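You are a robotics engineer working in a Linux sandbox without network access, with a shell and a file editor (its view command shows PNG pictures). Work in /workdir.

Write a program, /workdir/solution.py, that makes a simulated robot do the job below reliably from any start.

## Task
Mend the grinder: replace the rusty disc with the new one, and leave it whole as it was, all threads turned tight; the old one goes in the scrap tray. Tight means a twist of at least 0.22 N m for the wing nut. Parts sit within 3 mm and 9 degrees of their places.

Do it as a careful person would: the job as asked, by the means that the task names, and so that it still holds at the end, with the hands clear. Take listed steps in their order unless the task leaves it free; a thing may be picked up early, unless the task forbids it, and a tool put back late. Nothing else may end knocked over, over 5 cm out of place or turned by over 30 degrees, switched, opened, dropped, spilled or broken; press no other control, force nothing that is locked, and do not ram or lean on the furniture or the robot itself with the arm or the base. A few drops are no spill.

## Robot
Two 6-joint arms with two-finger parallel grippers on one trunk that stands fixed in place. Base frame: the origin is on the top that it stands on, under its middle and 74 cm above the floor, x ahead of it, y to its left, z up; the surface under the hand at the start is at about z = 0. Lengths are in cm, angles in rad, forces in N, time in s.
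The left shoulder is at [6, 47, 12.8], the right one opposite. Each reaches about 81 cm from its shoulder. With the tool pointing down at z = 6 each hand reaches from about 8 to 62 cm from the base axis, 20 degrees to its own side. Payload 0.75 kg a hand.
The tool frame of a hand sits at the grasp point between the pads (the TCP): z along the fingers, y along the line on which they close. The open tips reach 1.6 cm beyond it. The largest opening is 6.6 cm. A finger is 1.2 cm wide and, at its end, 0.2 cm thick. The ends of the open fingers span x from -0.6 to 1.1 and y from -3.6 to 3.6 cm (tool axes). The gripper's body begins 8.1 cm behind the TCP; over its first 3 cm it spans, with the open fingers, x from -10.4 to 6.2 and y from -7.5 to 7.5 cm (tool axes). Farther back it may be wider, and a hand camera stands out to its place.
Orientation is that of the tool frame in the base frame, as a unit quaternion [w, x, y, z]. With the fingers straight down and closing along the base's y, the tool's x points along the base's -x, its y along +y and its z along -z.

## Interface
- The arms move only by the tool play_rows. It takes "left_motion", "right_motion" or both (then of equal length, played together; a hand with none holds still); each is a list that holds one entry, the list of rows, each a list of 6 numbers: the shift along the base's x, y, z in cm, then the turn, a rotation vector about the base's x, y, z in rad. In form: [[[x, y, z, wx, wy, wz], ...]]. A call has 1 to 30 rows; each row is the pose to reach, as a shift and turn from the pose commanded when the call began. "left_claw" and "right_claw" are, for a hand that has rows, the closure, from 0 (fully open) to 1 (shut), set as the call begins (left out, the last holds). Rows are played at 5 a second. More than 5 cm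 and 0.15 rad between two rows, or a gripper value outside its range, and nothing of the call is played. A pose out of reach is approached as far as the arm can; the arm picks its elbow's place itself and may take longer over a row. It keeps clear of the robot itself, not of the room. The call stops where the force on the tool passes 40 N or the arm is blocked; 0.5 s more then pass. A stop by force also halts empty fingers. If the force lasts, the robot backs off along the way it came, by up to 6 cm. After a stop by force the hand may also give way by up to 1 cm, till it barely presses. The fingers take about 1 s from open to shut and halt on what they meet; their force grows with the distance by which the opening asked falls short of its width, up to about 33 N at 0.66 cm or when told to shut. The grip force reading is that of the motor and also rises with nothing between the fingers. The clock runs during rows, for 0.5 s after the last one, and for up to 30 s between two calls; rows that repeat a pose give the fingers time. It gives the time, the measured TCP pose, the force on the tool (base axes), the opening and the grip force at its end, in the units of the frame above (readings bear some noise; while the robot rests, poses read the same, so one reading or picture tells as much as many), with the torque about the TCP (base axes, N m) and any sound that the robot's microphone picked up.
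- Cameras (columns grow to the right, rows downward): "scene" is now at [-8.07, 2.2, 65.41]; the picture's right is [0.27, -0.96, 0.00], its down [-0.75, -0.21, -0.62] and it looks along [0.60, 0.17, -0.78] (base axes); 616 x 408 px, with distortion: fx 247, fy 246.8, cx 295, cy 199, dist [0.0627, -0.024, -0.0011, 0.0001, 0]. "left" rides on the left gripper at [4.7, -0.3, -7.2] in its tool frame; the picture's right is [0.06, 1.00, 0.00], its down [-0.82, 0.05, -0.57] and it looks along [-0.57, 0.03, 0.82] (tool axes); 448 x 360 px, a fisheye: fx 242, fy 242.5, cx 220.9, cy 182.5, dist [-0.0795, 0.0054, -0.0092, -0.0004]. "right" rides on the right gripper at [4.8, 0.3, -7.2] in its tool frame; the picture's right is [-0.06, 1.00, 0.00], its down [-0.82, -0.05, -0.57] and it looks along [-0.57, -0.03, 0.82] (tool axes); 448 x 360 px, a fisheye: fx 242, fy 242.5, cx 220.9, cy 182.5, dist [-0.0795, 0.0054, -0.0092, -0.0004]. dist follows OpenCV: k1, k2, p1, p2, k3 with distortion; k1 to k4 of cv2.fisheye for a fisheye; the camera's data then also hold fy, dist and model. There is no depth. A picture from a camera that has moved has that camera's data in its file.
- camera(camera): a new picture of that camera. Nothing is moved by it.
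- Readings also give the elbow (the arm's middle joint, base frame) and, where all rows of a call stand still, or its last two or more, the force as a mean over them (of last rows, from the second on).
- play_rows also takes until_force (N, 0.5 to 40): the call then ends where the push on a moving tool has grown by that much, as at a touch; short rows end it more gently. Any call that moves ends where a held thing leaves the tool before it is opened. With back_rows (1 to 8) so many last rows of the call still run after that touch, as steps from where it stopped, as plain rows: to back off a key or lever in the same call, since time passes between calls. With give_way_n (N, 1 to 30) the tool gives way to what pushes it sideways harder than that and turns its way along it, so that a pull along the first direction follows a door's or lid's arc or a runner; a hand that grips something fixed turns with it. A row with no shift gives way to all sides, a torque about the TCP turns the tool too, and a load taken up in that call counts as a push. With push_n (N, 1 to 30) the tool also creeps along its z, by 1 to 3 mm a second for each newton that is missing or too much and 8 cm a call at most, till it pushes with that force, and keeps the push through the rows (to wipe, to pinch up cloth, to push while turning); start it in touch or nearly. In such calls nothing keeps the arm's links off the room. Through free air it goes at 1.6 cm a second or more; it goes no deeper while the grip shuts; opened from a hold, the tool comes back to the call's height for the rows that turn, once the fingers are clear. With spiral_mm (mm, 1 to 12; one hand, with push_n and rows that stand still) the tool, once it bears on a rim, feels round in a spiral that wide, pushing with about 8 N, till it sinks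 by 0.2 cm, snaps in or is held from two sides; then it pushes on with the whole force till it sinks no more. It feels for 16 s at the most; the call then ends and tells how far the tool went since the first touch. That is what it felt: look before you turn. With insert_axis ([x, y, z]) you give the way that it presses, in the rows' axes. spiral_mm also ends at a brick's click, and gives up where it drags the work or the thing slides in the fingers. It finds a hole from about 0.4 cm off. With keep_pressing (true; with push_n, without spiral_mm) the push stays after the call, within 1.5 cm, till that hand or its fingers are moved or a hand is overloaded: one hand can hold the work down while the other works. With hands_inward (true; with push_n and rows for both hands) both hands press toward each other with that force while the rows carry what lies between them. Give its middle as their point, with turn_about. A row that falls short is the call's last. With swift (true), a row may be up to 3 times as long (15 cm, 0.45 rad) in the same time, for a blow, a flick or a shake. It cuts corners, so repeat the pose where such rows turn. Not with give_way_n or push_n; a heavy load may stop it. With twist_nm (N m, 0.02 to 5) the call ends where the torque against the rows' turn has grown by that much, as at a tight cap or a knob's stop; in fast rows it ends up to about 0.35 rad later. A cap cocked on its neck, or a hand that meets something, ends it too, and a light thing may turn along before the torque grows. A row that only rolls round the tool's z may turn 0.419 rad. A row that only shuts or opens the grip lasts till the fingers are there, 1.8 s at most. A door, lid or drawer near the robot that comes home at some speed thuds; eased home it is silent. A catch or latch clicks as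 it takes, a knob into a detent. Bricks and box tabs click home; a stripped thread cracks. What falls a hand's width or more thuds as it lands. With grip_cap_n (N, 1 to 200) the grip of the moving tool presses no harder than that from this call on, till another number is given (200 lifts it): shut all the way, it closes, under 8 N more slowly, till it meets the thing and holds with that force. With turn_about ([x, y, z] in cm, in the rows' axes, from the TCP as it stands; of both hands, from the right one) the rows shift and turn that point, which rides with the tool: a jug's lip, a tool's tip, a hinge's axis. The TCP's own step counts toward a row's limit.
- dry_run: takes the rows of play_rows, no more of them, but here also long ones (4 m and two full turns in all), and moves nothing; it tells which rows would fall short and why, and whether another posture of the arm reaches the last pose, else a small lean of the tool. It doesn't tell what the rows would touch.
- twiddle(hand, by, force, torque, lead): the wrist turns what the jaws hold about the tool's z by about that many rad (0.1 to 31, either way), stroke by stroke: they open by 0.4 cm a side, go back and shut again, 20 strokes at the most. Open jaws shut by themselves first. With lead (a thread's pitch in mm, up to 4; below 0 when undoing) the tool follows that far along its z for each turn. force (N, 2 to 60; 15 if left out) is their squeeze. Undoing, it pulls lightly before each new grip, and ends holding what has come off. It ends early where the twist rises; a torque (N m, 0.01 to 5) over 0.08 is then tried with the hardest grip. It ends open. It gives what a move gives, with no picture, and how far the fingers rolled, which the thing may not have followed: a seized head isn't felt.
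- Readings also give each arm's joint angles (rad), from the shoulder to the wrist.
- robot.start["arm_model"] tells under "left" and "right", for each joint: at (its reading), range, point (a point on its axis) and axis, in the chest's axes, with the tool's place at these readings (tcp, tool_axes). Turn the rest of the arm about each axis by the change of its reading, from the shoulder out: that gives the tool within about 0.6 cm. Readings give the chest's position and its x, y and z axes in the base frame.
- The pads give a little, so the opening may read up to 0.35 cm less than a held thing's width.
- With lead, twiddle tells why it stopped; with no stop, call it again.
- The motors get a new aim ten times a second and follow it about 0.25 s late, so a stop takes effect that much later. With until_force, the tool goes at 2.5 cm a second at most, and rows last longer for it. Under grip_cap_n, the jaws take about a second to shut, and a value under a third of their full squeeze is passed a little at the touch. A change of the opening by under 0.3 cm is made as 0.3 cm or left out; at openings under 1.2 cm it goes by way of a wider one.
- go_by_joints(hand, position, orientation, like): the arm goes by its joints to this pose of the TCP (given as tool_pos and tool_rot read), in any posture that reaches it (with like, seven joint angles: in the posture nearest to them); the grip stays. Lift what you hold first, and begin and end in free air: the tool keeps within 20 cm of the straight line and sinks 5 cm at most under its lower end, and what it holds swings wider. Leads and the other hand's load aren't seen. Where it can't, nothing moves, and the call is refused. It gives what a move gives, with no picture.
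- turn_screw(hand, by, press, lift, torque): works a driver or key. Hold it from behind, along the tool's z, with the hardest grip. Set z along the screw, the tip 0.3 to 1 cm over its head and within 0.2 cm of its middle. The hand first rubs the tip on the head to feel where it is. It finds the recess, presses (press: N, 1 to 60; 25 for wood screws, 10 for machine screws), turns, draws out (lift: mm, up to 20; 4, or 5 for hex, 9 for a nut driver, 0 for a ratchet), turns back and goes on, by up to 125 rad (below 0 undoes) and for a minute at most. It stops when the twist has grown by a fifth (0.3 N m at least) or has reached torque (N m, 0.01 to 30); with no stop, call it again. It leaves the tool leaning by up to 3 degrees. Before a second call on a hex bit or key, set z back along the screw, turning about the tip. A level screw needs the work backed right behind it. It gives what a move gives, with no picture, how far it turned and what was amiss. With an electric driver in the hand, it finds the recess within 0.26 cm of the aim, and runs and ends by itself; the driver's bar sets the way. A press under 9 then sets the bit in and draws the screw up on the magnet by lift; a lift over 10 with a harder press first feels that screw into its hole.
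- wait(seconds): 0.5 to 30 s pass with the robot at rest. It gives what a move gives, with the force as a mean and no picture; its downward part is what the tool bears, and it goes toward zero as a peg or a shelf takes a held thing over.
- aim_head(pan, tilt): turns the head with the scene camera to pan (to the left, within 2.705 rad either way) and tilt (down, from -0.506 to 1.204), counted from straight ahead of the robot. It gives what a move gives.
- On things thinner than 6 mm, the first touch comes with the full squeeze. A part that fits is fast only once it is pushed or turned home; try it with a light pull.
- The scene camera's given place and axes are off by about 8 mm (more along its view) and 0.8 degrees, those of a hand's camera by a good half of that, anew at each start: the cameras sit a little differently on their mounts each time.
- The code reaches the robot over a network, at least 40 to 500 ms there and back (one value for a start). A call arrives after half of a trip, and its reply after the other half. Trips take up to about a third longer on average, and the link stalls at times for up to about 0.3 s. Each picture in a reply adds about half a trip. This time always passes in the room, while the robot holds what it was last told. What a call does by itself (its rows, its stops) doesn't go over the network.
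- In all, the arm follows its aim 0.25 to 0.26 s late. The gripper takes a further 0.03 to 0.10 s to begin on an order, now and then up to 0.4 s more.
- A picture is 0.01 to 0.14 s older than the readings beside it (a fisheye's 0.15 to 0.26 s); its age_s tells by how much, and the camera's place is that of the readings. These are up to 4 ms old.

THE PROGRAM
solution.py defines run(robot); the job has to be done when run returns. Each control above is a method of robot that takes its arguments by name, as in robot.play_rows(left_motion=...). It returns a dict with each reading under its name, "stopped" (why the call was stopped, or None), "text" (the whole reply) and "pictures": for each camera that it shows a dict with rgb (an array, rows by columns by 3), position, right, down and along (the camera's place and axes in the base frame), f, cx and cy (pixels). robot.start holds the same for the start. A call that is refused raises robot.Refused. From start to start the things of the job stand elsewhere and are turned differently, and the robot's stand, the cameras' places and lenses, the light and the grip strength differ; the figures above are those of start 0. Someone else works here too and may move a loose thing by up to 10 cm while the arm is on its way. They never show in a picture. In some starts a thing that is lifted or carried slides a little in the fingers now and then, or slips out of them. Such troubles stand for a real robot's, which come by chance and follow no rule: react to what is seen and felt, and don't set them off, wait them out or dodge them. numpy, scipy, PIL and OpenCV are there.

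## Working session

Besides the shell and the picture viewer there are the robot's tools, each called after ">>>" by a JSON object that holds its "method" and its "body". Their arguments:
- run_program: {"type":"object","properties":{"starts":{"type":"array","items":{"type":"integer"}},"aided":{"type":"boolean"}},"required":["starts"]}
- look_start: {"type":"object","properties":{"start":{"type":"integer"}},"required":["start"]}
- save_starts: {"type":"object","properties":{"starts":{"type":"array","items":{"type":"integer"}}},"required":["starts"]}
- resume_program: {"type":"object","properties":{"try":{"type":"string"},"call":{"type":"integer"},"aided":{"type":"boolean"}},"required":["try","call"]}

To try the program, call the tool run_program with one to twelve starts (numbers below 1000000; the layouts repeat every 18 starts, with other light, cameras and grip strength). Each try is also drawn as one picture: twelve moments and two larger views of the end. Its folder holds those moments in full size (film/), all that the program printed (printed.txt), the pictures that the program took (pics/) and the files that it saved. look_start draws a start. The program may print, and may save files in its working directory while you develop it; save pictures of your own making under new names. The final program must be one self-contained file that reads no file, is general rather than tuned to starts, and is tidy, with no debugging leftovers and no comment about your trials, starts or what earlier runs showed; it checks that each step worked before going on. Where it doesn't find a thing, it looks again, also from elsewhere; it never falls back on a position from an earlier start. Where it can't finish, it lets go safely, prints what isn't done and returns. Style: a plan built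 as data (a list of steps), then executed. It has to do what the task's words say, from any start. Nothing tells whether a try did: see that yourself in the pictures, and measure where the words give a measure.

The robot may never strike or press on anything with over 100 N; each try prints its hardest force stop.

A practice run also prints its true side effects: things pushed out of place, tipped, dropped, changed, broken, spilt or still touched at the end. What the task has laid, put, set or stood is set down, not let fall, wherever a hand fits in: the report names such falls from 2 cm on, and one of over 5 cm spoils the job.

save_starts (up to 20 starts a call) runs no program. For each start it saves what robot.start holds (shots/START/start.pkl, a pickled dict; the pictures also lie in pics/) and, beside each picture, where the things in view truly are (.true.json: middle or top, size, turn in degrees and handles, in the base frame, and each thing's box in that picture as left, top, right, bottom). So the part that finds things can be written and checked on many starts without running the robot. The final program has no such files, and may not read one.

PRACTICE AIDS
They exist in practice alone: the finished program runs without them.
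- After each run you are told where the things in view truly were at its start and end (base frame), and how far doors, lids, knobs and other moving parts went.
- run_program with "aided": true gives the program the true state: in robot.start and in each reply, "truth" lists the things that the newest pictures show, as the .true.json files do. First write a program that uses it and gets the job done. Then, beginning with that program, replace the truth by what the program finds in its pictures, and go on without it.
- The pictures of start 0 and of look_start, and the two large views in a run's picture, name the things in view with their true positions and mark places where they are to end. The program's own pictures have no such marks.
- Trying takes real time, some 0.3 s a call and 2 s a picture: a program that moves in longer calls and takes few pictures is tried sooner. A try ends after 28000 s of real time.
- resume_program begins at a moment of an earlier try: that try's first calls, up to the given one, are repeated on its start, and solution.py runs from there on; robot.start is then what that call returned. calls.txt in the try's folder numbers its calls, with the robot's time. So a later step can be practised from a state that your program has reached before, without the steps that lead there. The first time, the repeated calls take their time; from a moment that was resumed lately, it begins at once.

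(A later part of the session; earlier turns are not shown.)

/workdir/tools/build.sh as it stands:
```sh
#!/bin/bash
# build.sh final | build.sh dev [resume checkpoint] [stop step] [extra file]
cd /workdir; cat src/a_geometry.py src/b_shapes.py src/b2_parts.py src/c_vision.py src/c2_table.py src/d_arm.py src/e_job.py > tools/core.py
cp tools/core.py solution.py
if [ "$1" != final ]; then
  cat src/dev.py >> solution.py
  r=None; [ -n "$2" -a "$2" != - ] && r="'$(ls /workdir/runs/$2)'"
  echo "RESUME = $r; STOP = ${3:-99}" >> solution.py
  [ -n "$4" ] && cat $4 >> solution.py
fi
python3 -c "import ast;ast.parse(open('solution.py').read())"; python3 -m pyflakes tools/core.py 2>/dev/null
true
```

```bash
cd /workdir && cat src/c_vision.py src/dev.py; cat tools/lg.sh tools/ar.sh
```

```text
# ---------------------------------------------------------------- fitting shapes to pictures

EDGE = 0.035                    # brightness step that counts as half an edge
GOOD = 0.4                      # share of its outline by which a shape counts as found


class View:
    """A picture with its lens; T is where the camera is taken to be."""

    def __init__(self, picture):
        self.rgb = np.asarray(picture["rgb"])
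        self.T = pose(picture["position"], orthonormal([picture[k] for k in ("right", "down", "along")]))
        self.focal = np.array([picture["f"], picture.get("fy", picture["f"])])
        self.centre = np.array([picture["cx"], picture["cy"]])
        self.dist = np.array(picture["dist"], float)
        self.fisheye = picture["model"] == "fisheye"
        height, width = self.rgb.shape[:2]
        self.size = np.array([width, height])
        self.pixels = np.stack(np.meshgrid(np.arange(width), np.arange(height)), -1)
        self.valid = np.zeros((height, width), bool)
        self.valid[2:-2, 2:-2] = True
        if self.fisheye:
            self.valid &= np.linalg.norm((self.pixels - self.centre) / self.focal, axis=2) < 0.93
        image = self.rgb.astype(np.float32)
        self.image = cv2.GaussianBlur(image * float(0.6 / np.percentile(image[self.valid], 85)), (0, 0), 0.6)
        self.hiding = []
        self._edge_maps = None

    def project(self, X):
        k = self.dist
        if self.fisheye:
            r = np.hypot(X[..., 0], X[..., 1]) + 1e-12
            t = np.arctan2(r, X[..., 2])
            s = np.minimum(t * t, 1.7)
            m = X[..., :2] * (t * (1 + s * (k[0] + s * (k[1] + s * (k[2] + s * k[3])))) / r)[..., None]
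        else:
            x, y = X[..., 0] / X[..., 2], X[..., 1] / X[..., 2]
            r2 = x * x + y * y
            s = np.minimum(r2, 2.5)
            g = 1 + s * (k[0] + s * (k[1] + s * k[4]))
            m = np.stack([x * g + 2 * k[2] * x * y + k[3] * (r2 + 2 * x * x),
                          y * g + 2 * k[3] * x * y + k[2] * (r2 + 2 * y * y)], -1)
        return m * self.focal + self.centre

    def index(self, uv):
        i = np.clip(np.round(uv), 0, self.size - 1).astype(int)
        return i[..., 1], i[..., 0]

    def shows(self, X):
        """Which points (camera frame) lie in the picture, unhidden."""
        shown = self.valid[self.index(self.project(X))] & (X[:, 2] > 0.3 * np.linalg.norm(X, axis=1))
        for shape, T in self.hiding:
            back = inv(T)
            shown[shown] = ~shape.hides(back[:3, 3], apply(back, X[shown]), 0.1)
        return shown

    def outline(self, shape, T, spacing):
        """Points of the shape's visible edges, their pixels and their normals in the picture."""
        points, tangents = shape.outline(inv(T)[:3, 3], spacing)
        X = apply(T, points)
        uv = self.project(X)
        along = unit(self.project(X + 0.01 * tangents @ T[:3, :3].T) - uv)
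        shown = self.shows(X)
        return points[shown], uv[shown], (along[:, ::-1] * [1, -1])[shown]

    def edges_across(self, uv, normals, reach):
        """Offsets and strengths of the four clearest edges along each normal."""
        offsets = np.arange(-reach - 1, reach + 1.01, 0.5)
        profile = 0
        for side in (-1.2, 0, 1.2):
            at = uv + side * normals[:, ::-1] * [1, -1]
            grid = (at[:, None] + normals[:, None] * offsets[:, None]).astype(np.float32)
            profile = profile + cv2.remap(self.image, grid, None, cv2.INTER_CUBIC,
                                          borderMode=cv2.BORDER_REPLICATE) / 3
        slope = np.linalg.norm(profile[:, 2:] - profile[:, :-2], axis=2)
        a, b, c = slope[:, :-2], slope[:, 1:-1], slope[:, 2:]
        peaks = np.where((b >= a) & (b > c), b, 0)
        where = offsets[2:-2] + 0.25 * (a - c) / np.minimum(a - 2 * b + c, -1e-6)
        best = np.argsort(-peaks, 1)[:, :4]
        power = np.take_along_axis(peaks, best, 1) ** 2
        return np.where(power > 0, np.take_along_axis(where, best, 1), 0), power / (power + EDGE ** 2)

    def edge_maps(self):
        """Edge strength for each of twelve directions, coarsely and finely blurred."""
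        if self._edge_maps is None:
            gx, gy = (cv2.Sobel(self.image, cv2.CV_32F, *d) / 8 for d in ((1, 0), (0, 1)))
            xx, xy, yy = (gx * gx).sum(2), (gx * gy).sum(2), (gy * gy).sum(2)
            power = xx + yy + 1e-9
            maps = []
            for a in np.arange(12) * PI / 12:
                c, s = math.cos(a), math.sin(a)
                share = (c * c * xx + 2 * c * s * xy + s * s * yy) / power
                maps.append((share ** 4 * power / (power + EDGE ** 2) * self.valid).astype(np.float32))
            self._edge_maps = [np.stack([cv2.GaussianBlur(cv2.dilate(m, disk(grow)), (0, 0), blur) for m in maps])
                               for grow, blur in ((5, 2.5), (3, 1.2))]
        return self._edge_maps


def disk(size):
    return cv2.getStructuringElement(cv2.MORPH_ELLIPSE, (size, size))


class Fit:
    """A pose in the camera frame, its covariance, and the share of the outline found in the picture."""

    def __init__(self, T, cov, score=0.0, count=0, strain=0.0):
        self.T, self.cov, self.score, self.count, self.strain = T, cov, score, count, strain

    def is_good(self, least=GOOD):
        return self.score > least and self.count > 40

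    def merit(self):
        return self.score * self.count / (self.count + 15) - 0.003 * self.strain


def edge_rates(view, T, points, normals):
    X = apply(T, points)
    uv = view.project(X)
    g = np.stack([np.sum((view.project(X + 0.01 * T[:3, k]) - uv) * normals, 1) * 100 for k in range(3)], 1)
    return np.c_[g, np.cross(points, g)]


def refine(view, shape, T, guess, cov, spacing=0.01, reaches=(5, 3, 2)):
    """Draws the shape's outline from T onto the nearest edges, held to the guess by cov."""
    stiffness = np.linalg.inv(cov)
    for reach in reaches:
        points, uv, normals = view.outline(shape, T, spacing)
        if len(points) < 12:
            return Fit(T, cov)
        offsets, strength = view.edges_across(uv, normals, reach)
        J, pull, step = edge_rates(view, T, points, normals), step_between(guess, T), np.zeros(6)
        for width in np.geomspace(max(reach / 2, 0.7), max(reach / 6, 0.5), 6):
            w = strength * np.exp(-0.5 * ((offsets - (J @ step)[:, None]) / width) ** 2)
            total = w.sum(1) + 1e-9
            weight = total / (total + 0.25) / (1 + width * width)
            H = J.T @ (J * weight[:, None]) + stiffness
            step = np.linalg.solve(H, J.T @ (weight * (w * offsets).sum(1) / total) - stiffness @ pull)
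        T = moved(T, step)
    found = (strength * np.exp(-0.5 * ((offsets - (J @ step)[:, None]) / 0.7) ** 2)).max(1)
    pull = step_between(guess, T)
    return Fit(T, np.linalg.inv(H), found.mean(), len(points), pull @ stiffness @ pull)


def search(view, shape, guess, cov, spacing=0.01, tries=2500, finalists=4):
    """The best pose of the shape within cov of the guess, by a random search and refinement."""
    points, _, normals = view.outline(shape, guess, spacing)
    if len(points) < 12:
        return Fit(guess, cov)
    rng = np.random.default_rng(0)
    pick = rng.permutation(len(points))[:200]
    points, normals = points[pick], normals[pick]
    bins = np.round(np.arctan2(normals[:, 1], normals[:, 0]) / PI * 12).astype(int) % 12
    root = np.linalg.cholesky(cov)
    J = edge_rates(view, guess, points, normals) @ root
    metric = J.T @ J / len(points)

    def scores(Z, maps):
        steps = Z @ root.T
        X = apply(guess, points @ rot(steps[:, 3:]).transpose(0, 2, 1) + steps[:, None, :3])
        return maps[(bins, *view.index(view.project(X)))].mean(1) - 0.002 * np.sum(Z * Z, 1)

    coarse, fine = view.edge_maps()
    Z = rng.normal(size=(tries, 6))
    Z = np.vstack([np.zeros(6), Z[np.argsort(-scores(Z, coarse))[:31]]])
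    for maps, pixels in ((coarse, 5), (coarse, 3), (coarse, 2.5), (fine, 2), (fine, 1.5), (fine, 1)):
        jitter = np.linalg.cholesky(np.linalg.inv(6 * metric / pixels ** 2 + 4 * np.eye(6)))
        brood = Z[:, None] + rng.normal(size=(len(Z), 20, 6)) @ jitter.T
        brood[:, 0] = Z
        score = scores(brood.reshape(-1, 6), maps).reshape(len(Z), -1)
        Z = brood[np.arange(len(Z)), score.argmax(1)]
    chosen = []
    for z in Z[np.argsort(-score.max(1))]:
        if len(chosen) < finalists and all((z - y) @ metric @ (z - y) > 1 for y in chosen):
            chosen.append(z)
    return max((refine(view, shape, moved(guess, root @ z), guess, cov, spacing) for z in chosen), key=Fit.merit)


# ================= development only =================
import pickle, time as _time, os
np.set_printoptions(precision=2, suppress=True, linewidth=220)
_LOG = open('log.txt', 'w'); _EV = []; _STATE = {'n': 0, 'pic': 0, 'truth': None}
import builtins
def log(*a): builtins.print(*a, file=_LOG, flush=True)
def f2(v): return '[' + ' '.join('%.2f' % x for x in np.ravel(v)) + ']'
def fpose(T): return f2(T[:3, 3]) + ' lean %.1f hd %.0f' % (np.degrees(lean(T)) if T[2, 2] > 0 else 180 - np.degrees(lean(T)), np.degrees(heading(T)))
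def truth(name):
    t = _STATE['truth'] or []
    t = t['things'] if isinstance(t, dict) else t
    return [(x['centre'], x['yaw'], x['tilt']) for x in t if x['name'] == name]
_call = Link.call
def _logged(self, name, **a):
    r = _call(self, name, **a); _STATE['n'] += 1
    if 'truth' in r: _STATE['truth'] = r['truth']
    if name == 'camera':
        _STATE['pic'] = _STATE['n']; _EV.append(dict(kind='pic', n=_STATE['n'], pic=r['pictures'][a['camera']], cam=a['camera'], truth=r.get('truth'), last={k: v for k, v in self.last.items() if k not in ('pictures', 'text', 'truth', 'arm_model')}))
        log('#%d camera %s' % (_STATE['n'], a['camera']))
    else:
        side = 'left' if 'left_motion' in a or a.get('hand') == 'left' else 'right'
        opts = {k: (round(v, 2) if isinstance(v, float) else v) for k, v in a.items() if 'motion' not in k}
        rows = a.get(side + '_motion', [[[0] * 6]])[0]
        extra = {k: v for k, v in r.items() if not k.startswith(('left_', 'right_', 'chest', 'head', 'stopped', 'stops')) and 'allow' not in k and k not in ('truth', 'text', 'pictures', 'time_s')}
        arm = _STATE.get(side)
        log('#%d t%.0f %s %s n%d %s %s ->' % (_STATE['n'], r.get('time_s', 0), name[:4], side[0], len(rows), f2(rows[-1]), opts or ''), fpose(arm.tool()) if arm else '',
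            'F', f2(r.get(side + '_mean force', r[side + '_contact_force'])), 'Tz', r[side + '_ft_torque'][2], 'op', r[side + '_opening'], 'gf', r[side + '_finger_force'], r['stopped'] or '', extra or '')
    return r
Link.call = _logged
_ainit = Arm.__init__
def _arm_init(self, link, belief, side):
    _ainit(self, link, belief, side); _STATE[side] = self
Arm.__init__ = _arm_init
_play = Arm.play
def _arm_play(self, path, claw=None, **o):
    before = self.told.copy(); r = _play(self, path, claw, **o)
    _EV.append(dict(kind='play', n=_STATE['n'], side=self.side, before=before, path=np.array(path), told=self.told.copy(), posed=self.posed(), joints=self.joints(), read=self.read_pose(), tool=self.tool(), load=self.load, stopped=r['stopped'], force=self.reading('contact_force'), torque=self.reading('ft_torque'), opening=self.reading('opening'), truth=r.get('truth')))
    return r
Arm.play = _arm_play
_search = search
def _name(shape): return next((k for k, v in globals().items() if v is shape), 'fingers' if not shape.solids else 'joined')
def search(view, shape, guess, cov, *a, **k):
    f = _search(view, shape, guess, cov, *a, **k); _note(view, shape, guess, cov, f); return f
def _note(view, shape, guess, cov, f, tag='fit'):
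    log('   ' + tag + ' %s score %.2f n %d strain %.1f step %s sd %s' % (_name(shape), f.score, f.count, f.strain, f2(step_between(guess, f.T) * [1, 1, 1, 57, 57, 57]), f2(np.sqrt(np.diag(f.cov)) * [1, 1, 1, 57, 57, 57])), fpose(view.T @ f.T) if shape.solids or shape is TRAY else '')
    _EV.append(dict(kind='fit', n=_STATE['pic'], name=_name(shape), T=f.T, guess=guess, cov=cov, score=f.score, camT=view.T, shape=(shape.solids, shape.marks, shape.covers), hiding=[((s.solids, s.marks, s.covers), T) for s, T in view.hiding]))
_upd = Belief.update
def _update(self, model, fit):
    ok = _upd(self, model, fit)
    if not ok: log('   UPDATE REJECTED')
    return ok
Belief.update = _update
def checkpoint(job, k):
    robot, job.link.robot = job.link.robot, None
    last = job.link.last; job.link.last = {a: v for a, v in last.items() if a != 'pictures'}
    pickle.dump((k, _dump(job)), open('cp_%03d.pkl' % _STATE['n'], 'wb')); job.link.robot, job.link.last = robot, last
    log('=== checkpoint after step', k, 'call', _STATE['n'])
import io, types
class _P(pickle.Pickler):
    def persistent_id(self, o):
        if isinstance(o, (type, types.FunctionType, Shape)):
            if isinstance(o, Shape):
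                n = _name(o)
                return n if n in globals() else None
            if globals().get(o.__name__) is o and o.__module__ == __name__: return o.__name__
class _U(pickle.Unpickler):
    def persistent_load(self, n): return globals()[n]
def _dump(o):
    f = io.BytesIO(); _P(f).dump(o); return f.getvalue()
def restore(robot, path):
    k, data = pickle.load(open(path, 'rb')); job = _U(io.BytesIO(data)).load(); job.link.robot = robot
    _STATE['n'] = int(path[-7:-4])
    for a in job.arms.values(): _STATE[a.side] = a
    return job, k
import builtins
def print(*a):
    builtins.print(*a); log('!!!' if not str(a[0]).startswith(('The ', 'done')) else '***', *a)
    if not str(a[0]).startswith(('The ', 'done')): log('    truth', [(x['name'], x['centre'], x['yaw'], x['tilt']) for x in (_STATE['truth']['things'] if isinstance(_STATE['truth'], dict) else _STATE['truth'] or []) if x['name'] in str(a[0]).replace('left nut', 'wing nut').replace('right nut', 'wing nut')])
def _wrap(name):
    f = getattr(Job, name)
    def g(self, *a, **k):
        log('> %s %s' % (name, ' '.join(x.name if isinstance(x, Thing) else x if isinstance(x, str) else '' for x in a)))
        r = f(self, *a, **k)
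        if name in ('bring_over', 'sits_right', 'free_spot', 'let_go', 'take', 'start_thread', 'regrip', 'screw_on', 'tighten'):
            part = next((x for x in a if isinstance(x, Part)), None) or self.parts[a[0]]
            log('< %s' % name, fpose(r) if isinstance(r, np.ndarray) else r if not isinstance(r, (View, Arm)) else '', truth('wing nut' if part.threaded else part.name), truth('masa grinder'))
        return r
    setattr(Job, name, g)
for _n in 'travel reach_for take pick_up find make_out regrip unscrew free_spot let_go set_down bring_over sits_right start_thread screw_on tighten recover'.split(): _wrap(_n)
_bf = Job.best_fit
def _best_fit(self, view, thing, place, cov):
    global search
    keep, search = search, _search
    try: f = _bf(self, view, thing, place, cov)
    finally: search = keep
    _note(view, thing.shape, inv(view.T) @ place, cov, f, 'best'); return f
Job.best_fit = _best_fit
def run(robot):
    _STATE['truth'] = robot.start.get('truth'); t = _time.process_time()
    for k, p in robot.start.get('pictures', {}).items(): _EV.append(dict(kind='pic', n=0, pic=p, cam=k))
    try:
        job, done = restore(robot, RESUME) if RESUME else (Job(robot), -1)
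        for k, step in enumerate(PLAN):
            if k > done:
                log('>>>', *step)
                if not carry_out(job, step):
                    print('FAILED', *step)
                    for g in GIVING_UP: carry_out(job, g)
                    break
                checkpoint(job, k)
                if k == STOP: break
        else: print('done', job.link.last['time_s'])
    finally:
        log('cpu', _time.process_time() - t)
        if 'left' in _STATE:
            b = _STATE['left'].belief; log('belief', f2(b.x[:20] * np.r_[[57] * 6, 1e4, 1e4, 1, 1, 1, 57, 57, 57, 1, 1, 1, 57, 57, 57]), f2(b.x[20:40] * np.r_[[57] * 6, 1e4, 1e4, 1, 1, 1, 57, 57, 57, 1, 1, 1, 57, 57, 57]), fpose(b.place('grinder')))
        pickle.dump(_EV, open('events.pkl', 'wb'))
#!/bin/bash
# lg.sh run [from] [to]
f=$(ls -d /workdir/runs/$1*/ | head -1)log.txt
sed -n "${2:-1},${3:-\$}p" $f | sed -E "s/'grip_cap_n': /cap/; s/'(right|left)_claw'/claw/; s/play ([lr]) n([0-9]+) \[[^]]*\]/\1 n\2/; s/ \{'stopped in row.*//; s/; the commanded pose.*//; s/ sd \[[^]]*\]//; s/ +/ /g" | cut -c1-${W:-220}
#!/bin/bash
# ar.sh run pattern before after [nth]
f=$(ls -d /workdir/runs/$1*/ | head -1)log.txt
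n=$(grep -n -- "$2" $f | sed -n "${5:-1}p" | cut -d: -f1); a=$((n-$3)); [ $a -lt 1 ] && a=1
/workdir/tools/lg.sh $1 $a $((n+$4))
```

```bash
cd /workdir && tools/build.sh dev && wc -l solution.py
```

```text
1553 solution.py
```

>>> {"method": "run_program", "body": {"starts": [7,11,14,16], "aided": true}}

```text
start 7: the program ran to its end; ended at 1141 s after 577 calls; force stops 0; side effects: none; picture: runs/027_start7/film.png
truly, at the start (base frame, cm): new disc middle [33.4, -32.1, 1.0], turned -132.0 degrees; brass collar middle [22.8, 1.0, 14.7], turned -90.0 degrees; red yoke middle [22.8, 1.0, 16.8], turned -90.0 degrees; wing nut middle [22.8, 7.2, 17.3], turned -90.0 degrees; wing nut middle [22.8, -5.2, 17.3], turned -90.0 degrees; rusty disc middle [22.8, 1.0, 13.2], turned -90.0 degrees; mill scrap top [25.5, 23.8, 0.4], turned -78.0 degrees; masa grinder middle [20.0, 1.0, 8.6], turned -90.0 degrees; spares board middle [26.4, -18.9, 0.5], turned -116.0 degrees; scrap tray middle [25.5, 23.8, 1.1], turned -78.0 degrees; masa grinder leaflet middle [52.7, 39.4, 13.3], turned -91.0 degrees
truly, at the end (base frame, cm): new disc middle [22.8, 1.0, 13.2], turned 0.0 degrees; brass collar middle [22.8, 1.0, 14.7], turned -98.0 degrees; red yoke middle [22.8, 0.9, 16.8], turned -90.0 degrees; wing nut middle [22.8, 7.2, 17.3], turned 60.0 degrees; wing nut middle [22.8, -5.2, 17.3], turned -162.0 degrees; rusty disc middle [25.6, 23.8, 1.4], turned -96.0 degrees; mill scrap top [25.5, 23.8, 0.4], turned -78.0 degrees; scrap tray middle [25.5, 23.8, 1.1], turned -78.0 degrees; spares board middle [26.4, -18.9, 0.5], turned -116.0 degrees; masa grinder leaflet middle [52.7, 39.4, 13.3], turned -91.0 degrees; masa grinder middle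 [20.0, 1.0, 8.6], turned -90.0 degrees; pink t-shirt middle [58.6, -37.6, 3.3], its own corners (two of the hem, then the upper outer ends) [[49.3, -39.8, 0.6], [57.9, -41.7, 0.2], [66.4, -44.7, 0.2], [54.7, -28.3, 0.1]], the middle of its top edge [67.5, -34.1, 1.5], 22% lying open
lay_aside right nut: the right arm was stopped: stopped in row 9 (right hand): the held thing left the tool; the commanded pose is now the measured one
scrap rusty disc: the left arm was stopped: stopped in row 5 (left hand): the held thing left the tool; the commanded pose is now the measured one
The left nut is tight at 0.40 N m.
The right nut is tight at 0.34 N m.
done 1140.6

start 11: the program ran to its end; ended at 1085 s after 540 calls; force stops 0; side effects: none; picture: runs/027_start11/film.png
truly, at the start (base frame, cm): new disc middle [30.7, -32.4, 1.8], turned 4.0 degrees; brass collar middle [22.8, 1.0, 14.7], turned -90.0 degrees; red yoke middle [22.8, 1.0, 16.8], turned -90.0 degrees; wing nut middle [22.8, 7.2, 17.3], turned -90.0 degrees; wing nut middle [22.8, -5.2, 17.3], turned -90.0 degrees; rusty disc middle [22.8, 1.0, 13.2], turned -90.0 degrees; mill scrap top [25.0, 25.6, 0.4], turned -97.0 degrees; masa grinder middle [20.0, 1.0, 8.6], turned -90.0 degrees; scrap tray middle [25.0, 25.6, 1.1], turned -97.0 degrees; spares board middle [25.1, -26.1, 0.5], turned -78.0 degrees; masa grinder leaflet middle [52.9, 38.5, 13.3], turned -106.0 degrees
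truly, at the end (base frame, cm): new disc middle [22.8, 1.0, 13.2], turned 91.0 degrees; brass collar middle [22.8, 0.9, 14.7], turned -90.0 degrees; red yoke middle [22.9, 0.9, 16.8], turned -90.0 degrees; wing nut middle [22.8, 7.2, 17.3], turned 65.0 degrees; wing nut middle [22.8, -5.2, 17.3], turned -163.0 degrees; rusty disc middle [25.2, 25.8, 1.4], turned -90.0 degrees; mill scrap top [25.0, 25.6, 0.4], turned -97.0 degrees; spares board middle [25.1, -26.1, 0.5], turned -78.0 degrees; scrap tray middle [25.0, 25.6, 1.1], turned -97.0 degrees; masa grinder leaflet middle [52.9, 38.5, 13.3], turned -106.0 degrees; masa grinder middle [20.0, 1.0, 8.6], turned -90.0 degrees; pink t-shirt middle [58.6, -37.6, 3.3], its own corners (two of the hem, then the upper outer ends) [[49.3, -39.8, 0.6], [57.9, -41.7, 0.2], [66.4, -44.7, 0.2], [54.7, -28.3, 0.1]], the middle of its top edge [67.5, -34.1, 1.5], 22% lying open
scrap rusty disc: the left arm was stopped: stopped in row 5 (left hand): the held thing left the tool; the commanded pose is now the measured one
The left nut is tight at 0.36 N m.
The right nut is tight at 0.33 N m.
done 1085.1

start 14: the program ran to its end; ended at 1087 s after 549 calls; force stops 0; side effects: none; picture: runs/027_start14/film.png
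truly, at the start (base frame, cm): new disc middle [23.6, -18.7, 1.9], turned 42.0 degrees; brass collar middle [22.8, 1.0, 14.7], turned -90.0 degrees; red yoke middle [22.8, 1.0, 16.8], turned -90.0 degrees; wing nut middle [22.8, 7.2, 17.3], turned -90.0 degrees; wing nut middle [22.8, -5.2, 17.3], turned -90.0 degrees; rusty disc middle [22.8, 1.0, 13.2], turned -90.0 degrees; mill scrap top [28.5, 34.0, 0.4], turned -114.0 degrees; masa grinder middle [20.0, 1.0, 8.6], turned -90.0 degrees; spares board middle [30.1, -20.2, 0.5], turned -80.0 degrees; scrap tray middle [28.5, 34.0, 1.1], turned -114.0 degrees; masa grinder leaflet middle [55.8, 38.8, 13.3], turned -94.0 degrees
truly, at the end (base frame, cm): new disc middle [22.8, 1.0, 13.2], turned 90.0 degrees; brass collar middle [22.7, 0.9, 14.7], turned -81.0 degrees; red yoke middle [22.8, 0.9, 16.8], turned -90.0 degrees; wing nut middle [22.8, 7.2, 17.3], turned 61.0 degrees; wing nut middle [22.8, -5.2, 17.3], turned -163.0 degrees; rusty disc middle [28.6, 34.0, 1.4], turned 1.0 degrees; mill scrap top [28.5, 34.0, 0.4], turned -114.0 degrees; scrap tray middle [28.5, 34.0, 1.1], turned -114.0 degrees; spares board middle [30.1, -20.2, 0.5], turned -80.0 degrees; masa grinder leaflet middle [55.8, 38.8, 13.3], turned -94.0 degrees; masa grinder middle [20.0, 1.0, 8.6], turned -90.0 degrees; pink t-shirt middle [58.6, -37.6, 3.3], its own corners (two of the hem, then the upper outer ends) [[49.3, -39.8, 0.6], [57.9, -41.7, 0.2], [66.4, -44.7, 0.2], [54.7, -28.3, 0.1]], the middle of its top edge [67.5, -34.1, 1.5], 22% lying open
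lay_aside red yoke: the left arm was stopped: stopped in row 7 (left hand): the held thing left the tool; the commanded pose is now the measured one
fit red yoke: the red yoke is no longer where it was
The left nut is tight at 0.33 N m.
The right nut is tight at 0.38 N m.
done 1086.8

start 16: the program ran to its end; ended at 1091 s after 537 calls; force stops 0; side effects: none; picture: runs/027_start16/film.png
truly, at the start (base frame, cm): new disc middle [24.3, -32.2, 1.7], turned -19.0 degrees; brass collar middle [22.8, 1.0, 14.7], turned -90.0 degrees; red yoke middle [22.8, 1.0, 16.8], turned -90.0 degrees; wing nut middle [22.8, 7.2, 17.3], turned -90.0 degrees; wing nut middle [22.8, -5.2, 17.3], turned -90.0 degrees; rusty disc middle [22.8, 1.0, 13.2], turned -90.0 degrees; mill scrap top [26.4, 20.0, 0.4], turned -93.0 degrees; masa grinder middle [20.0, 1.0, 8.6], turned -90.0 degrees; spares board middle [31.0, -26.4, 0.5], turned -78.0 degrees; scrap tray middle [26.4, 20.0, 1.1], turned -93.0 degrees; pink t-shirt middle [58.6, -37.6, 3.3], its own corners (two of the hem, then the upper outer ends) [[49.3, -39.8, 0.6], [57.9, -41.7, 0.2], [66.4, -44.7, 0.2], [54.7, -28.3, 0.1]], the middle of its top edge [67.5, -34.1, 1.5], 22% lying open; masa grinder leaflet middle [54.6, 38.7, 13.3], turned -92.0 degrees
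truly, at the end (base frame, cm): new disc middle [22.8, 0.9, 13.2], turned 91.0 degrees; brass collar middle [22.9, 1.1, 14.7], turned -90.0 degrees; red yoke middle [22.9, 0.9, 16.8], turned -90.0 degrees; wing nut middle [22.8, 7.2, 17.3], turned 68.0 degrees; wing nut middle [22.8, -5.2, 17.3], turned -141.0 degrees; rusty disc middle [26.5, 20.0, 1.4], turned 0.0 degrees; mill scrap top [26.4, 20.0, 0.4], turned -93.0 degrees; spares board middle [31.0, -26.4, 0.5], turned -78.0 degrees; scrap tray middle [26.4, 20.0, 1.1], turned -93.0 degrees; masa grinder leaflet middle [54.6, 38.7, 13.3], turned -92.0 degrees; masa grinder middle [20.0, 1.0, 8.6], turned -90.0 degrees; pink t-shirt middle [58.6, -37.6, 3.3], its own corners (two of the hem, then the upper outer ends) [[49.3, -39.8, 0.6], [57.9, -41.7, 0.2], [66.4, -44.7, 0.2], [54.7, -28.3, 0.1]], the middle of its top edge [67.5, -34.1, 1.5], 22% lying open
The left nut is tight at 0.34 N m.
The right nut is tight at 0.35 N m.
done 1090.8
```

```bash
cd /workdir && for r in 027_start7 027_start11 027_start14 027_start16; do echo == $r; grep -A1 -n '!!!' runs/$r/log.txt | cut -c1-250; grep -c REJECTED runs/$r/log.txt; tail -2 runs/$r/log.txt | cut -c1-200; done; W=200 tools/ar.sh 027_start7 '!!!' 25 60 1
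```

```text
== 027_start7
162:!!! lay_aside right nut: the right arm was stopped: stopped in row 9 (right hand): the held thing left the tool; the commanded pose is now the measured one
163-    truth [('wing nut', [22.8, 7.2, 17.3], -90.0, 0), ('wing nut', [12.8, -17.0, 1.0], -27.0, 0)]
--
439:!!! scrap rusty disc: the left arm was stopped: stopped in row 5 (left hand): the held thing left the tool; the commanded pose is now the measured one
440-    truth [('rusty disc', [22.8, 1.0, 13.2], -89.0, 0)]
0
cpu 37.474042478
belief [-0.91 0.16 -0.35 -0.21 3.20 -0.86 -0.00 -0.06 -0.59 0.24 -1.82 -0.19 0.18 0.35 -0.00 -0.00 0.02 -0.05 0.03 0.00] [1.28 0.23 -0.25 -1.46 -1.21 1.97 -0.01 0.09 -0.34 0.18 0.89 -0.22 -0.56 0.12 -
== 027_start11
407:!!! scrap rusty disc: the left arm was stopped: stopped in row 5 (left hand): the held thing left the tool; the commanded pose is now the measured one
408-    truth [('rusty disc', [22.8, 1.0, 13.2], -90.0, 0)]
0
cpu 35.789236651
belief [0.10 -0.14 0.19 -0.56 -0.34 1.76 0.10 0.18 0.19 -0.05 0.71 0.37 -0.04 0.29 0.01 -0.01 -0.01 -0.16 0.02 0.01] [-1.23 -0.10 -0.04 1.91 1.71 -1.43 0.06 -0.03 -0.35 -0.03 0.45 -0.14 0.18 0.24 -0.0
== 027_start14
328:!!! lay_aside red yoke: the left arm was stopped: stopped in row 7 (left hand): the held thing left the tool; the commanded pose is now the measured one
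329-    truth [('red yoke', [13.8, 19.9, 1.5], -4.0, 0)]
--
599:!!! fit red yoke: the red yoke is no longer where it was
600-    truth [('red yoke', [39.8, 5.6, 1.5], 3.0, 0)]
0
cpu 36.792790949
belief [1.55 0.34 -0.41 -3.19 -0.54 -2.90 0.38 0.07 0.29 -0.17 -0.61 0.30 -0.29 0.12 0.01 0.00 -0.01 -0.06 0.02 -0.00] [-0.42 0.05 -0.22 0.68 0.89 -0.89 -0.51 -0.24 0.50 -0.14 -0.88 0.12 0.19 0.20 -0.
== 027_start16
0
cpu 37.835833158
belief [-1.55 -0.42 0.24 2.56 1.14 -0.13 0.22 0.16 -0.00 0.25 0.96 -0.06 0.16 -0.07 0.00 -0.01 -0.01 -0.18 0.06 0.00] [-0.96 -0.32 0.16 2.55 -0.13 1.41 -0.14 0.03 -0.54 0.07 1.17 0.20 0.04 -0.09 -0.01
#78 t167 r n1 {cap30, claw: 1.0} -> [22.59 -5.05 18.63] lean 0.5 hd -89 F [0.34 1.39 0.10] Tz -0.02 op 1.21 gf 32.7 
#79 t170 r n11 {'twist_nm': 0.55} -> [22.61 -4.96 18.65] lean 0.8 hd 91 F [1.40 2.90 0.70] Tz -0.01 op 1.21 gf 33.0 
#80 t171 r n5 -> [22.61 -4.97 18.66] lean 0.5 hd 91 F [0.19 0.89 -12.01] Tz -0.02 op 1.21 gf 32.9 
#81 t173 r n5 -> [22.61 -4.97 18.66] lean 0.5 hd 91 F [-0.16 -0.24 0.55] Tz 0.0 op 1.21 gf 33.1 
> regrip right nut 
#82 t174 r n1 {cap200, claw: 0.24} -> [22.60 -4.98 18.67] lean 0.5 hd 91 F [-0.94 -1.77 -1.62] Tz 0.01 op 5.01 gf 0.0 
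#83 t177 r n11 {'twist_nm': 0.25} -> [22.70 -4.97 18.66] lean 0.5 hd -89 F [0.30 0.90 0.10] Tz 0.04 op 5.01 gf 0.1 
#84 t179 r n5 -> [22.68 -5.01 18.76] lean 0.4 hd -89 F [1.80 5.20 2.20] Tz 0.02 op 5.01 gf 0.1 
< regrip None [([22.8, 7.2, 17.3], -90.0, 0), ([22.8, -5.2, 17.9], -114.0, 0)] [([20.0, 1.0, 8.6], -90.0, 0)]
#85 t180 r n1 {cap30, claw: 1.0} -> [22.59 -5.07 18.75] lean 0.2 hd -89 F [-0.07 0.78 0.04] Tz -0.05 op 1.21 gf 32.3 
#86 t183 r n11 {'twist_nm': 0.55} -> [22.60 -4.96 18.88] lean 0.6 hd 91 F [1.90 5.30 2.20] Tz -0.02 op 1.21 gf 33.4 
#87 t185 r n5 -> [22.54 -5.12 19.16] lean 0.2 hd 91 F [-1.24 -2.49 -2.40] Tz 0.03 op 1.21 gf 33.1 
> take right nut 
#88 t186 r n1 {cap30, claw: 1.0} -> [22.54 -5.11 19.18] lean 0.4 hd 91 F [-1.03 -2.16 -2.51] Tz -0.02 op 1.21 gf 32.6 
#89 t188 r n10 {'until_force': 18} -> [22.50 -5.15 21.36] lean 0.4 hd 91 F [-0.70 0.40 -0.20] Tz 0.02 op 1.21 gf 33.2 
< take None [([22.8, 7.2, 17.3], -90.0, 0), ([22.7, -5.4, 20.5], 66.0, 1)] [([20.0, 1.0, 8.6], -90.0, 0)]
> free_spot right nut
#90 camera scene
 fit joined score 0.67 n 644 strain 6.0 step [-0.93 -0.64 -1.03 -0.34 0.83 -1.32] [21.55 0.53 -1.08] lean 0.9 hd -0
< free_spot [13.00 -17.00 0.00] lean 0.0 hd -0 [([22.8, 7.2, 17.3], -90.0, 0), ([22.7, -5.4, 20.5], 66.0, 1)] [([20.0, 1.0, 8.6], -90.0, 0)]
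> set_down right nut 
> travel 
#91 t191 r n6 -> [22.48 -5.28 23.04] lean 0.1 hd 91 F [-0.40 0.00 -0.60] Tz -0.03 op 1.21 gf 33.0 
#92 t196 r n23 -> [13.20 -17.07 22.90] lean 0.5 hd 0 F [1.00 1.10 0.90] Tz 0.0 op 1.21 gf 32.5 
#93 t198 r n13 -> [13.04 -17.04 6.60] lean 0.3 hd -0 F [0.50 0.50 1.50] Tz 0.03 op 0.0 gf 26.1 stopped in row 9 (right hand): the held thing left the tool
!!! lay_aside right nut: the right arm was stopped: stopped in row 9 (right hand): the held thing left the tool
 truth [('wing nut', [22.8, 7.2, 17.3], -90.0, 0), ('wing nut', [12.8, -17.0, 1.0], -27.0, 0)]
> recover 
#94 t199 r n1 {cap30, claw: 1.0} -> [13.03 -17.04 6.58] lean 0.2 hd -0 F [-0.31 0.58 0.70] Tz 0.02 op 0.0 gf 25.7 
#95 t201 r n1 {cap200, claw: 0.24} -> [13.05 -17.07 6.58] lean 0.3 hd -0 F [-0.10 -0.56 0.05] Tz 0.02 op 5.03 gf 0.0 
#96 t204 r n11 -> [13.11 -16.87 11.03] lean 0.7 hd -0 F [0.20 0.10 -1.20] Tz -0.01 op 5.03 gf 0.1 
> pick_up right nut
> find right nut 
> travel 
#97 t206 r n7 -> [12.99 -16.95 8.10] lean 0.2 hd 0 F [0.70 1.60 -0.50] Tz 0.05 op 5.03 gf 0.0 
> make_out right nut 
#98 camera right
 best NUT score 0.76 n 238 strain 1.2 step [-0.05 -0.19 -0.04 -0.82 -0.15 -6.03] [12.80 -16.92 -0.04] lean 0.8 hd -116
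 fit NUT score 0.76 n 241 strain 0.4 step [0.00 -0.01 -0.04 -1.26 -0.34 0.11] [12.79 -16.93 -0.04] lean 1.3 hd -116
#99 t208 r n1 {cap200, claw: 0.24} -> [12.98 -16.97 8.12] lean 0.2 hd 1 F [0.48 1.40 -0.24] Tz 0.04 op 5.03 gf 0.2 
> travel 
#100 t211 r n10 -> [12.96 -16.91 4.92] lean 0.6 hd -26 F [-0.10 1.90 1.00] Tz 0.0 op 5.03 gf 0.1 
#101 camera right
 fit NUT score 0.76 n 270 strain 0.4 step [0.00 -0.05 0.07 -0.35 0.30 0.40] [12.77 -16.91 0.03] lean 1.0 hd -116
#102 t213 r n7 -> [12.89 -16.86 3.19] lean 0.8 hd -26 F [-0.50 1.00 -0.70] Tz 0.04 op 5.03 gf 0.0 
#103 camera right
 fit NUT score 0.72 n 316 strain 0.4 step [0.01 0.01 -0.03 0.47 0.02 0.19] [12.79 -16.93 -0.02] lean 0.4 hd -116
#104 t215 r n7 -> [12.88 -16.85 1.87] lean 0.6 hd -26 F [0.80 0.20 -1.40] Tz -0.04 op 5.03 gf 0.0 
#105 t217 r n5 -> [12.83 -16.91 1.89] lean 0.8 hd -26 F [-0.50 -0.10 -0.80] Tz 0.03 op 5.03 gf 0.1 
> take right nut 
#106 t218 r n1 {cap30, claw: 1.0} -> [12.86 -16.94 1.89] lean 0.7 hd -26 F [0.19 0.47 -0.28] Tz 0.0 op 1.27 gf 33.5 
#107 t222 r n10 {'until_force': 18} -> [12.72 -17.05 3.91] lean 0.7 hd -26 F [-0.30 -1.60 -0.10] Tz 0.04 op 1.27 gf 32.6 
< take None [([22.8, 7.2, 17.3], -90.0, 0), ([12.7, -17.1, 3.0], -27.0, 1)] [([20.0, 1.0, 8.6], -90.0, 0)]
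> free_spot right nut
#108 camera scene
 fit joined score 0.69 n 642 strain 5.8 step [-0.92 -0.64 -1.02 -0.34 0.80 -1.29] [21.55 0.53 -1.07] lean 0.9 hd -0
< free_spot [36.00 -12.00 0.00] lean 0.0 hd -0 [([22.8, 7.2, 17.3], -90.0, 0), ([12.7, -17.1, 3.0], -27.0, 1)] [([20.0, 1.0, 8.6], -90.0, 0)]
> set_down right nut 
> travel 
#109 t225 r n13 -> [12.70 -17.28 23.12] lean 0.5 hd -26 F [0.20 -1.70 -1.00] Tz -0.02 op 1.27 gf 33.0 
#110 t229 r n16 -> [35.94 -12.12 22.58] lean 0.9 hd 0 F [-2.90 -4.30 -3.40] Tz 0.0 op 1.27 gf 33.2 
#111 t232 r n13 -> [36.06 -11.93 4.00] lean 0.2 hd -0 F [0.40 0.20 -0.30] Tz 0.0 op 1.27 gf 33.1 
#112 camera right
 fit NUT score 0.65 n 349 strain 0.4 step [0.01 0.03 0.01 0.21 -0.91 -0.11] [36.03 -11.95 2.11] lean 0.9 hd -90
#113 t236 r n19 {'until_force': 5} -> [36.05 -11.96 1.81] lean 0.4 hd 0 F [-0.50 -1.20 -0.70] Tz 0.02 op 1.27 gf 33.5 stopped in row 11 (right hand): the force on the tool changed by as much as was as
> let_go right nut
#114 t238 r n5 -> [35.99 -12.04 2.03] lean 0.9 hd 0 F [-1.27 -1.21 -1.81] Tz 0.01 op 1.27 gf 32.8 
#115 t239 r n1 {cap200, claw: 0.24} -> [36.03 -12.01 2.11] lean 0.8 hd 0 F [-0.75 -1.44 -2.08] Tz -0.05 op 4.98 gf 0.1 
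#116 t241 r n9 -> [36.01 -11.98 6.35] lean 1.0 hd 0 F [-0.10 -0.40 -0.90] Tz -0.03 op 4.98 gf 0.0 
#117 camera right
< let_go [([22.8, 7.2, 17.3], -90.0, 0), ([36.0, -12.5, 1.0], -1.0, 0)] [([20.0, 1.0, 8.6], -90.0, 0)]
 fit NUT score 0.79 n 239 strain 2.0 step [0.09 -0.12 -0.03 -1.53 0.38 -0.50] [35.91 -12.07 -0.11] lean 1.7 hd -90
=== checkpoint after step 3 call 117
>>> lay_aside left nut
> unscrew left nut
> reach_for left nut 
> travel 
#118 t245 r n12 -> [36.10 -11.89 23.13] lean 1.0 hd 0 F [-1.60 -1.40 -2.40] Tz 0.0 op 4.98 gf 0.0 
#119 t249 r n17 -> [21.05 -36.21 26.19] lean 0.4 hd 0 F [-0.50 -0.60 0.10] Tz -0.01 op 4.98 gf 0.1 
#120 t250 l n1 {cap200, claw: 0.24} -> [21.48 36.14 26.14] lean 0.2 hd 2 F [0.06 -0.06 0.17] Tz -0.02 op 5.01 gf 0.1 
> travel 
#121 t254 l n17 -> [22.56 7.44 23.01] lean 0.2 hd -89 F [0.70 -1.90 0.70] Tz 0.01 op 5.01 gf 0.0 
#122 t256 l n6 -> [22.43 7.38 21.19] lean 0.3 hd -89 F [0.40 -0.50 0.20] Tz -0.01 op 5.01 gf 0.1 
#123 camera left
 fit joined score 0.54 n 931 strain 0.2 step [0.04 -0.05 0.04 -0.03 -0.11 -0.10] [22.50 1.14 -0.01] lean 0.1 hd 1
 best NUT score 0.65 n 259 strain 0.3 step [0.00 0.03 0.05 0.15 -0.12 -0.08] [22.33 7.40 16.30] lean 0.2 hd 1
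```

View /workdir/runs/027_start7/film.png

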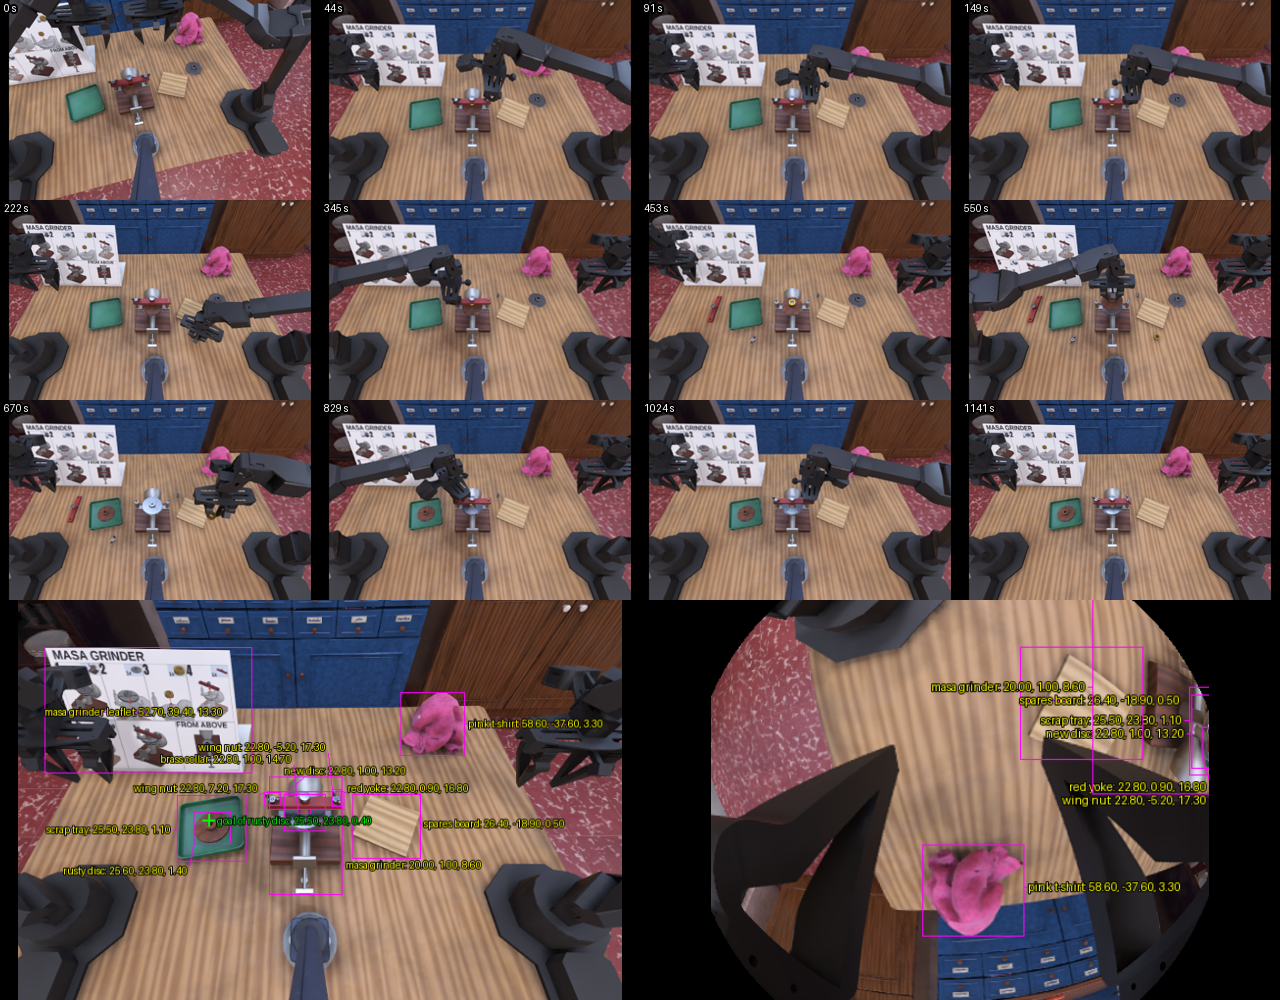

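```bash
cd /workdir && tools/build.sh final && mkdir -p keep && cp solution.py keep/v2_final.py && cp -r src keep/src_v2
```

```text
(no output)
```

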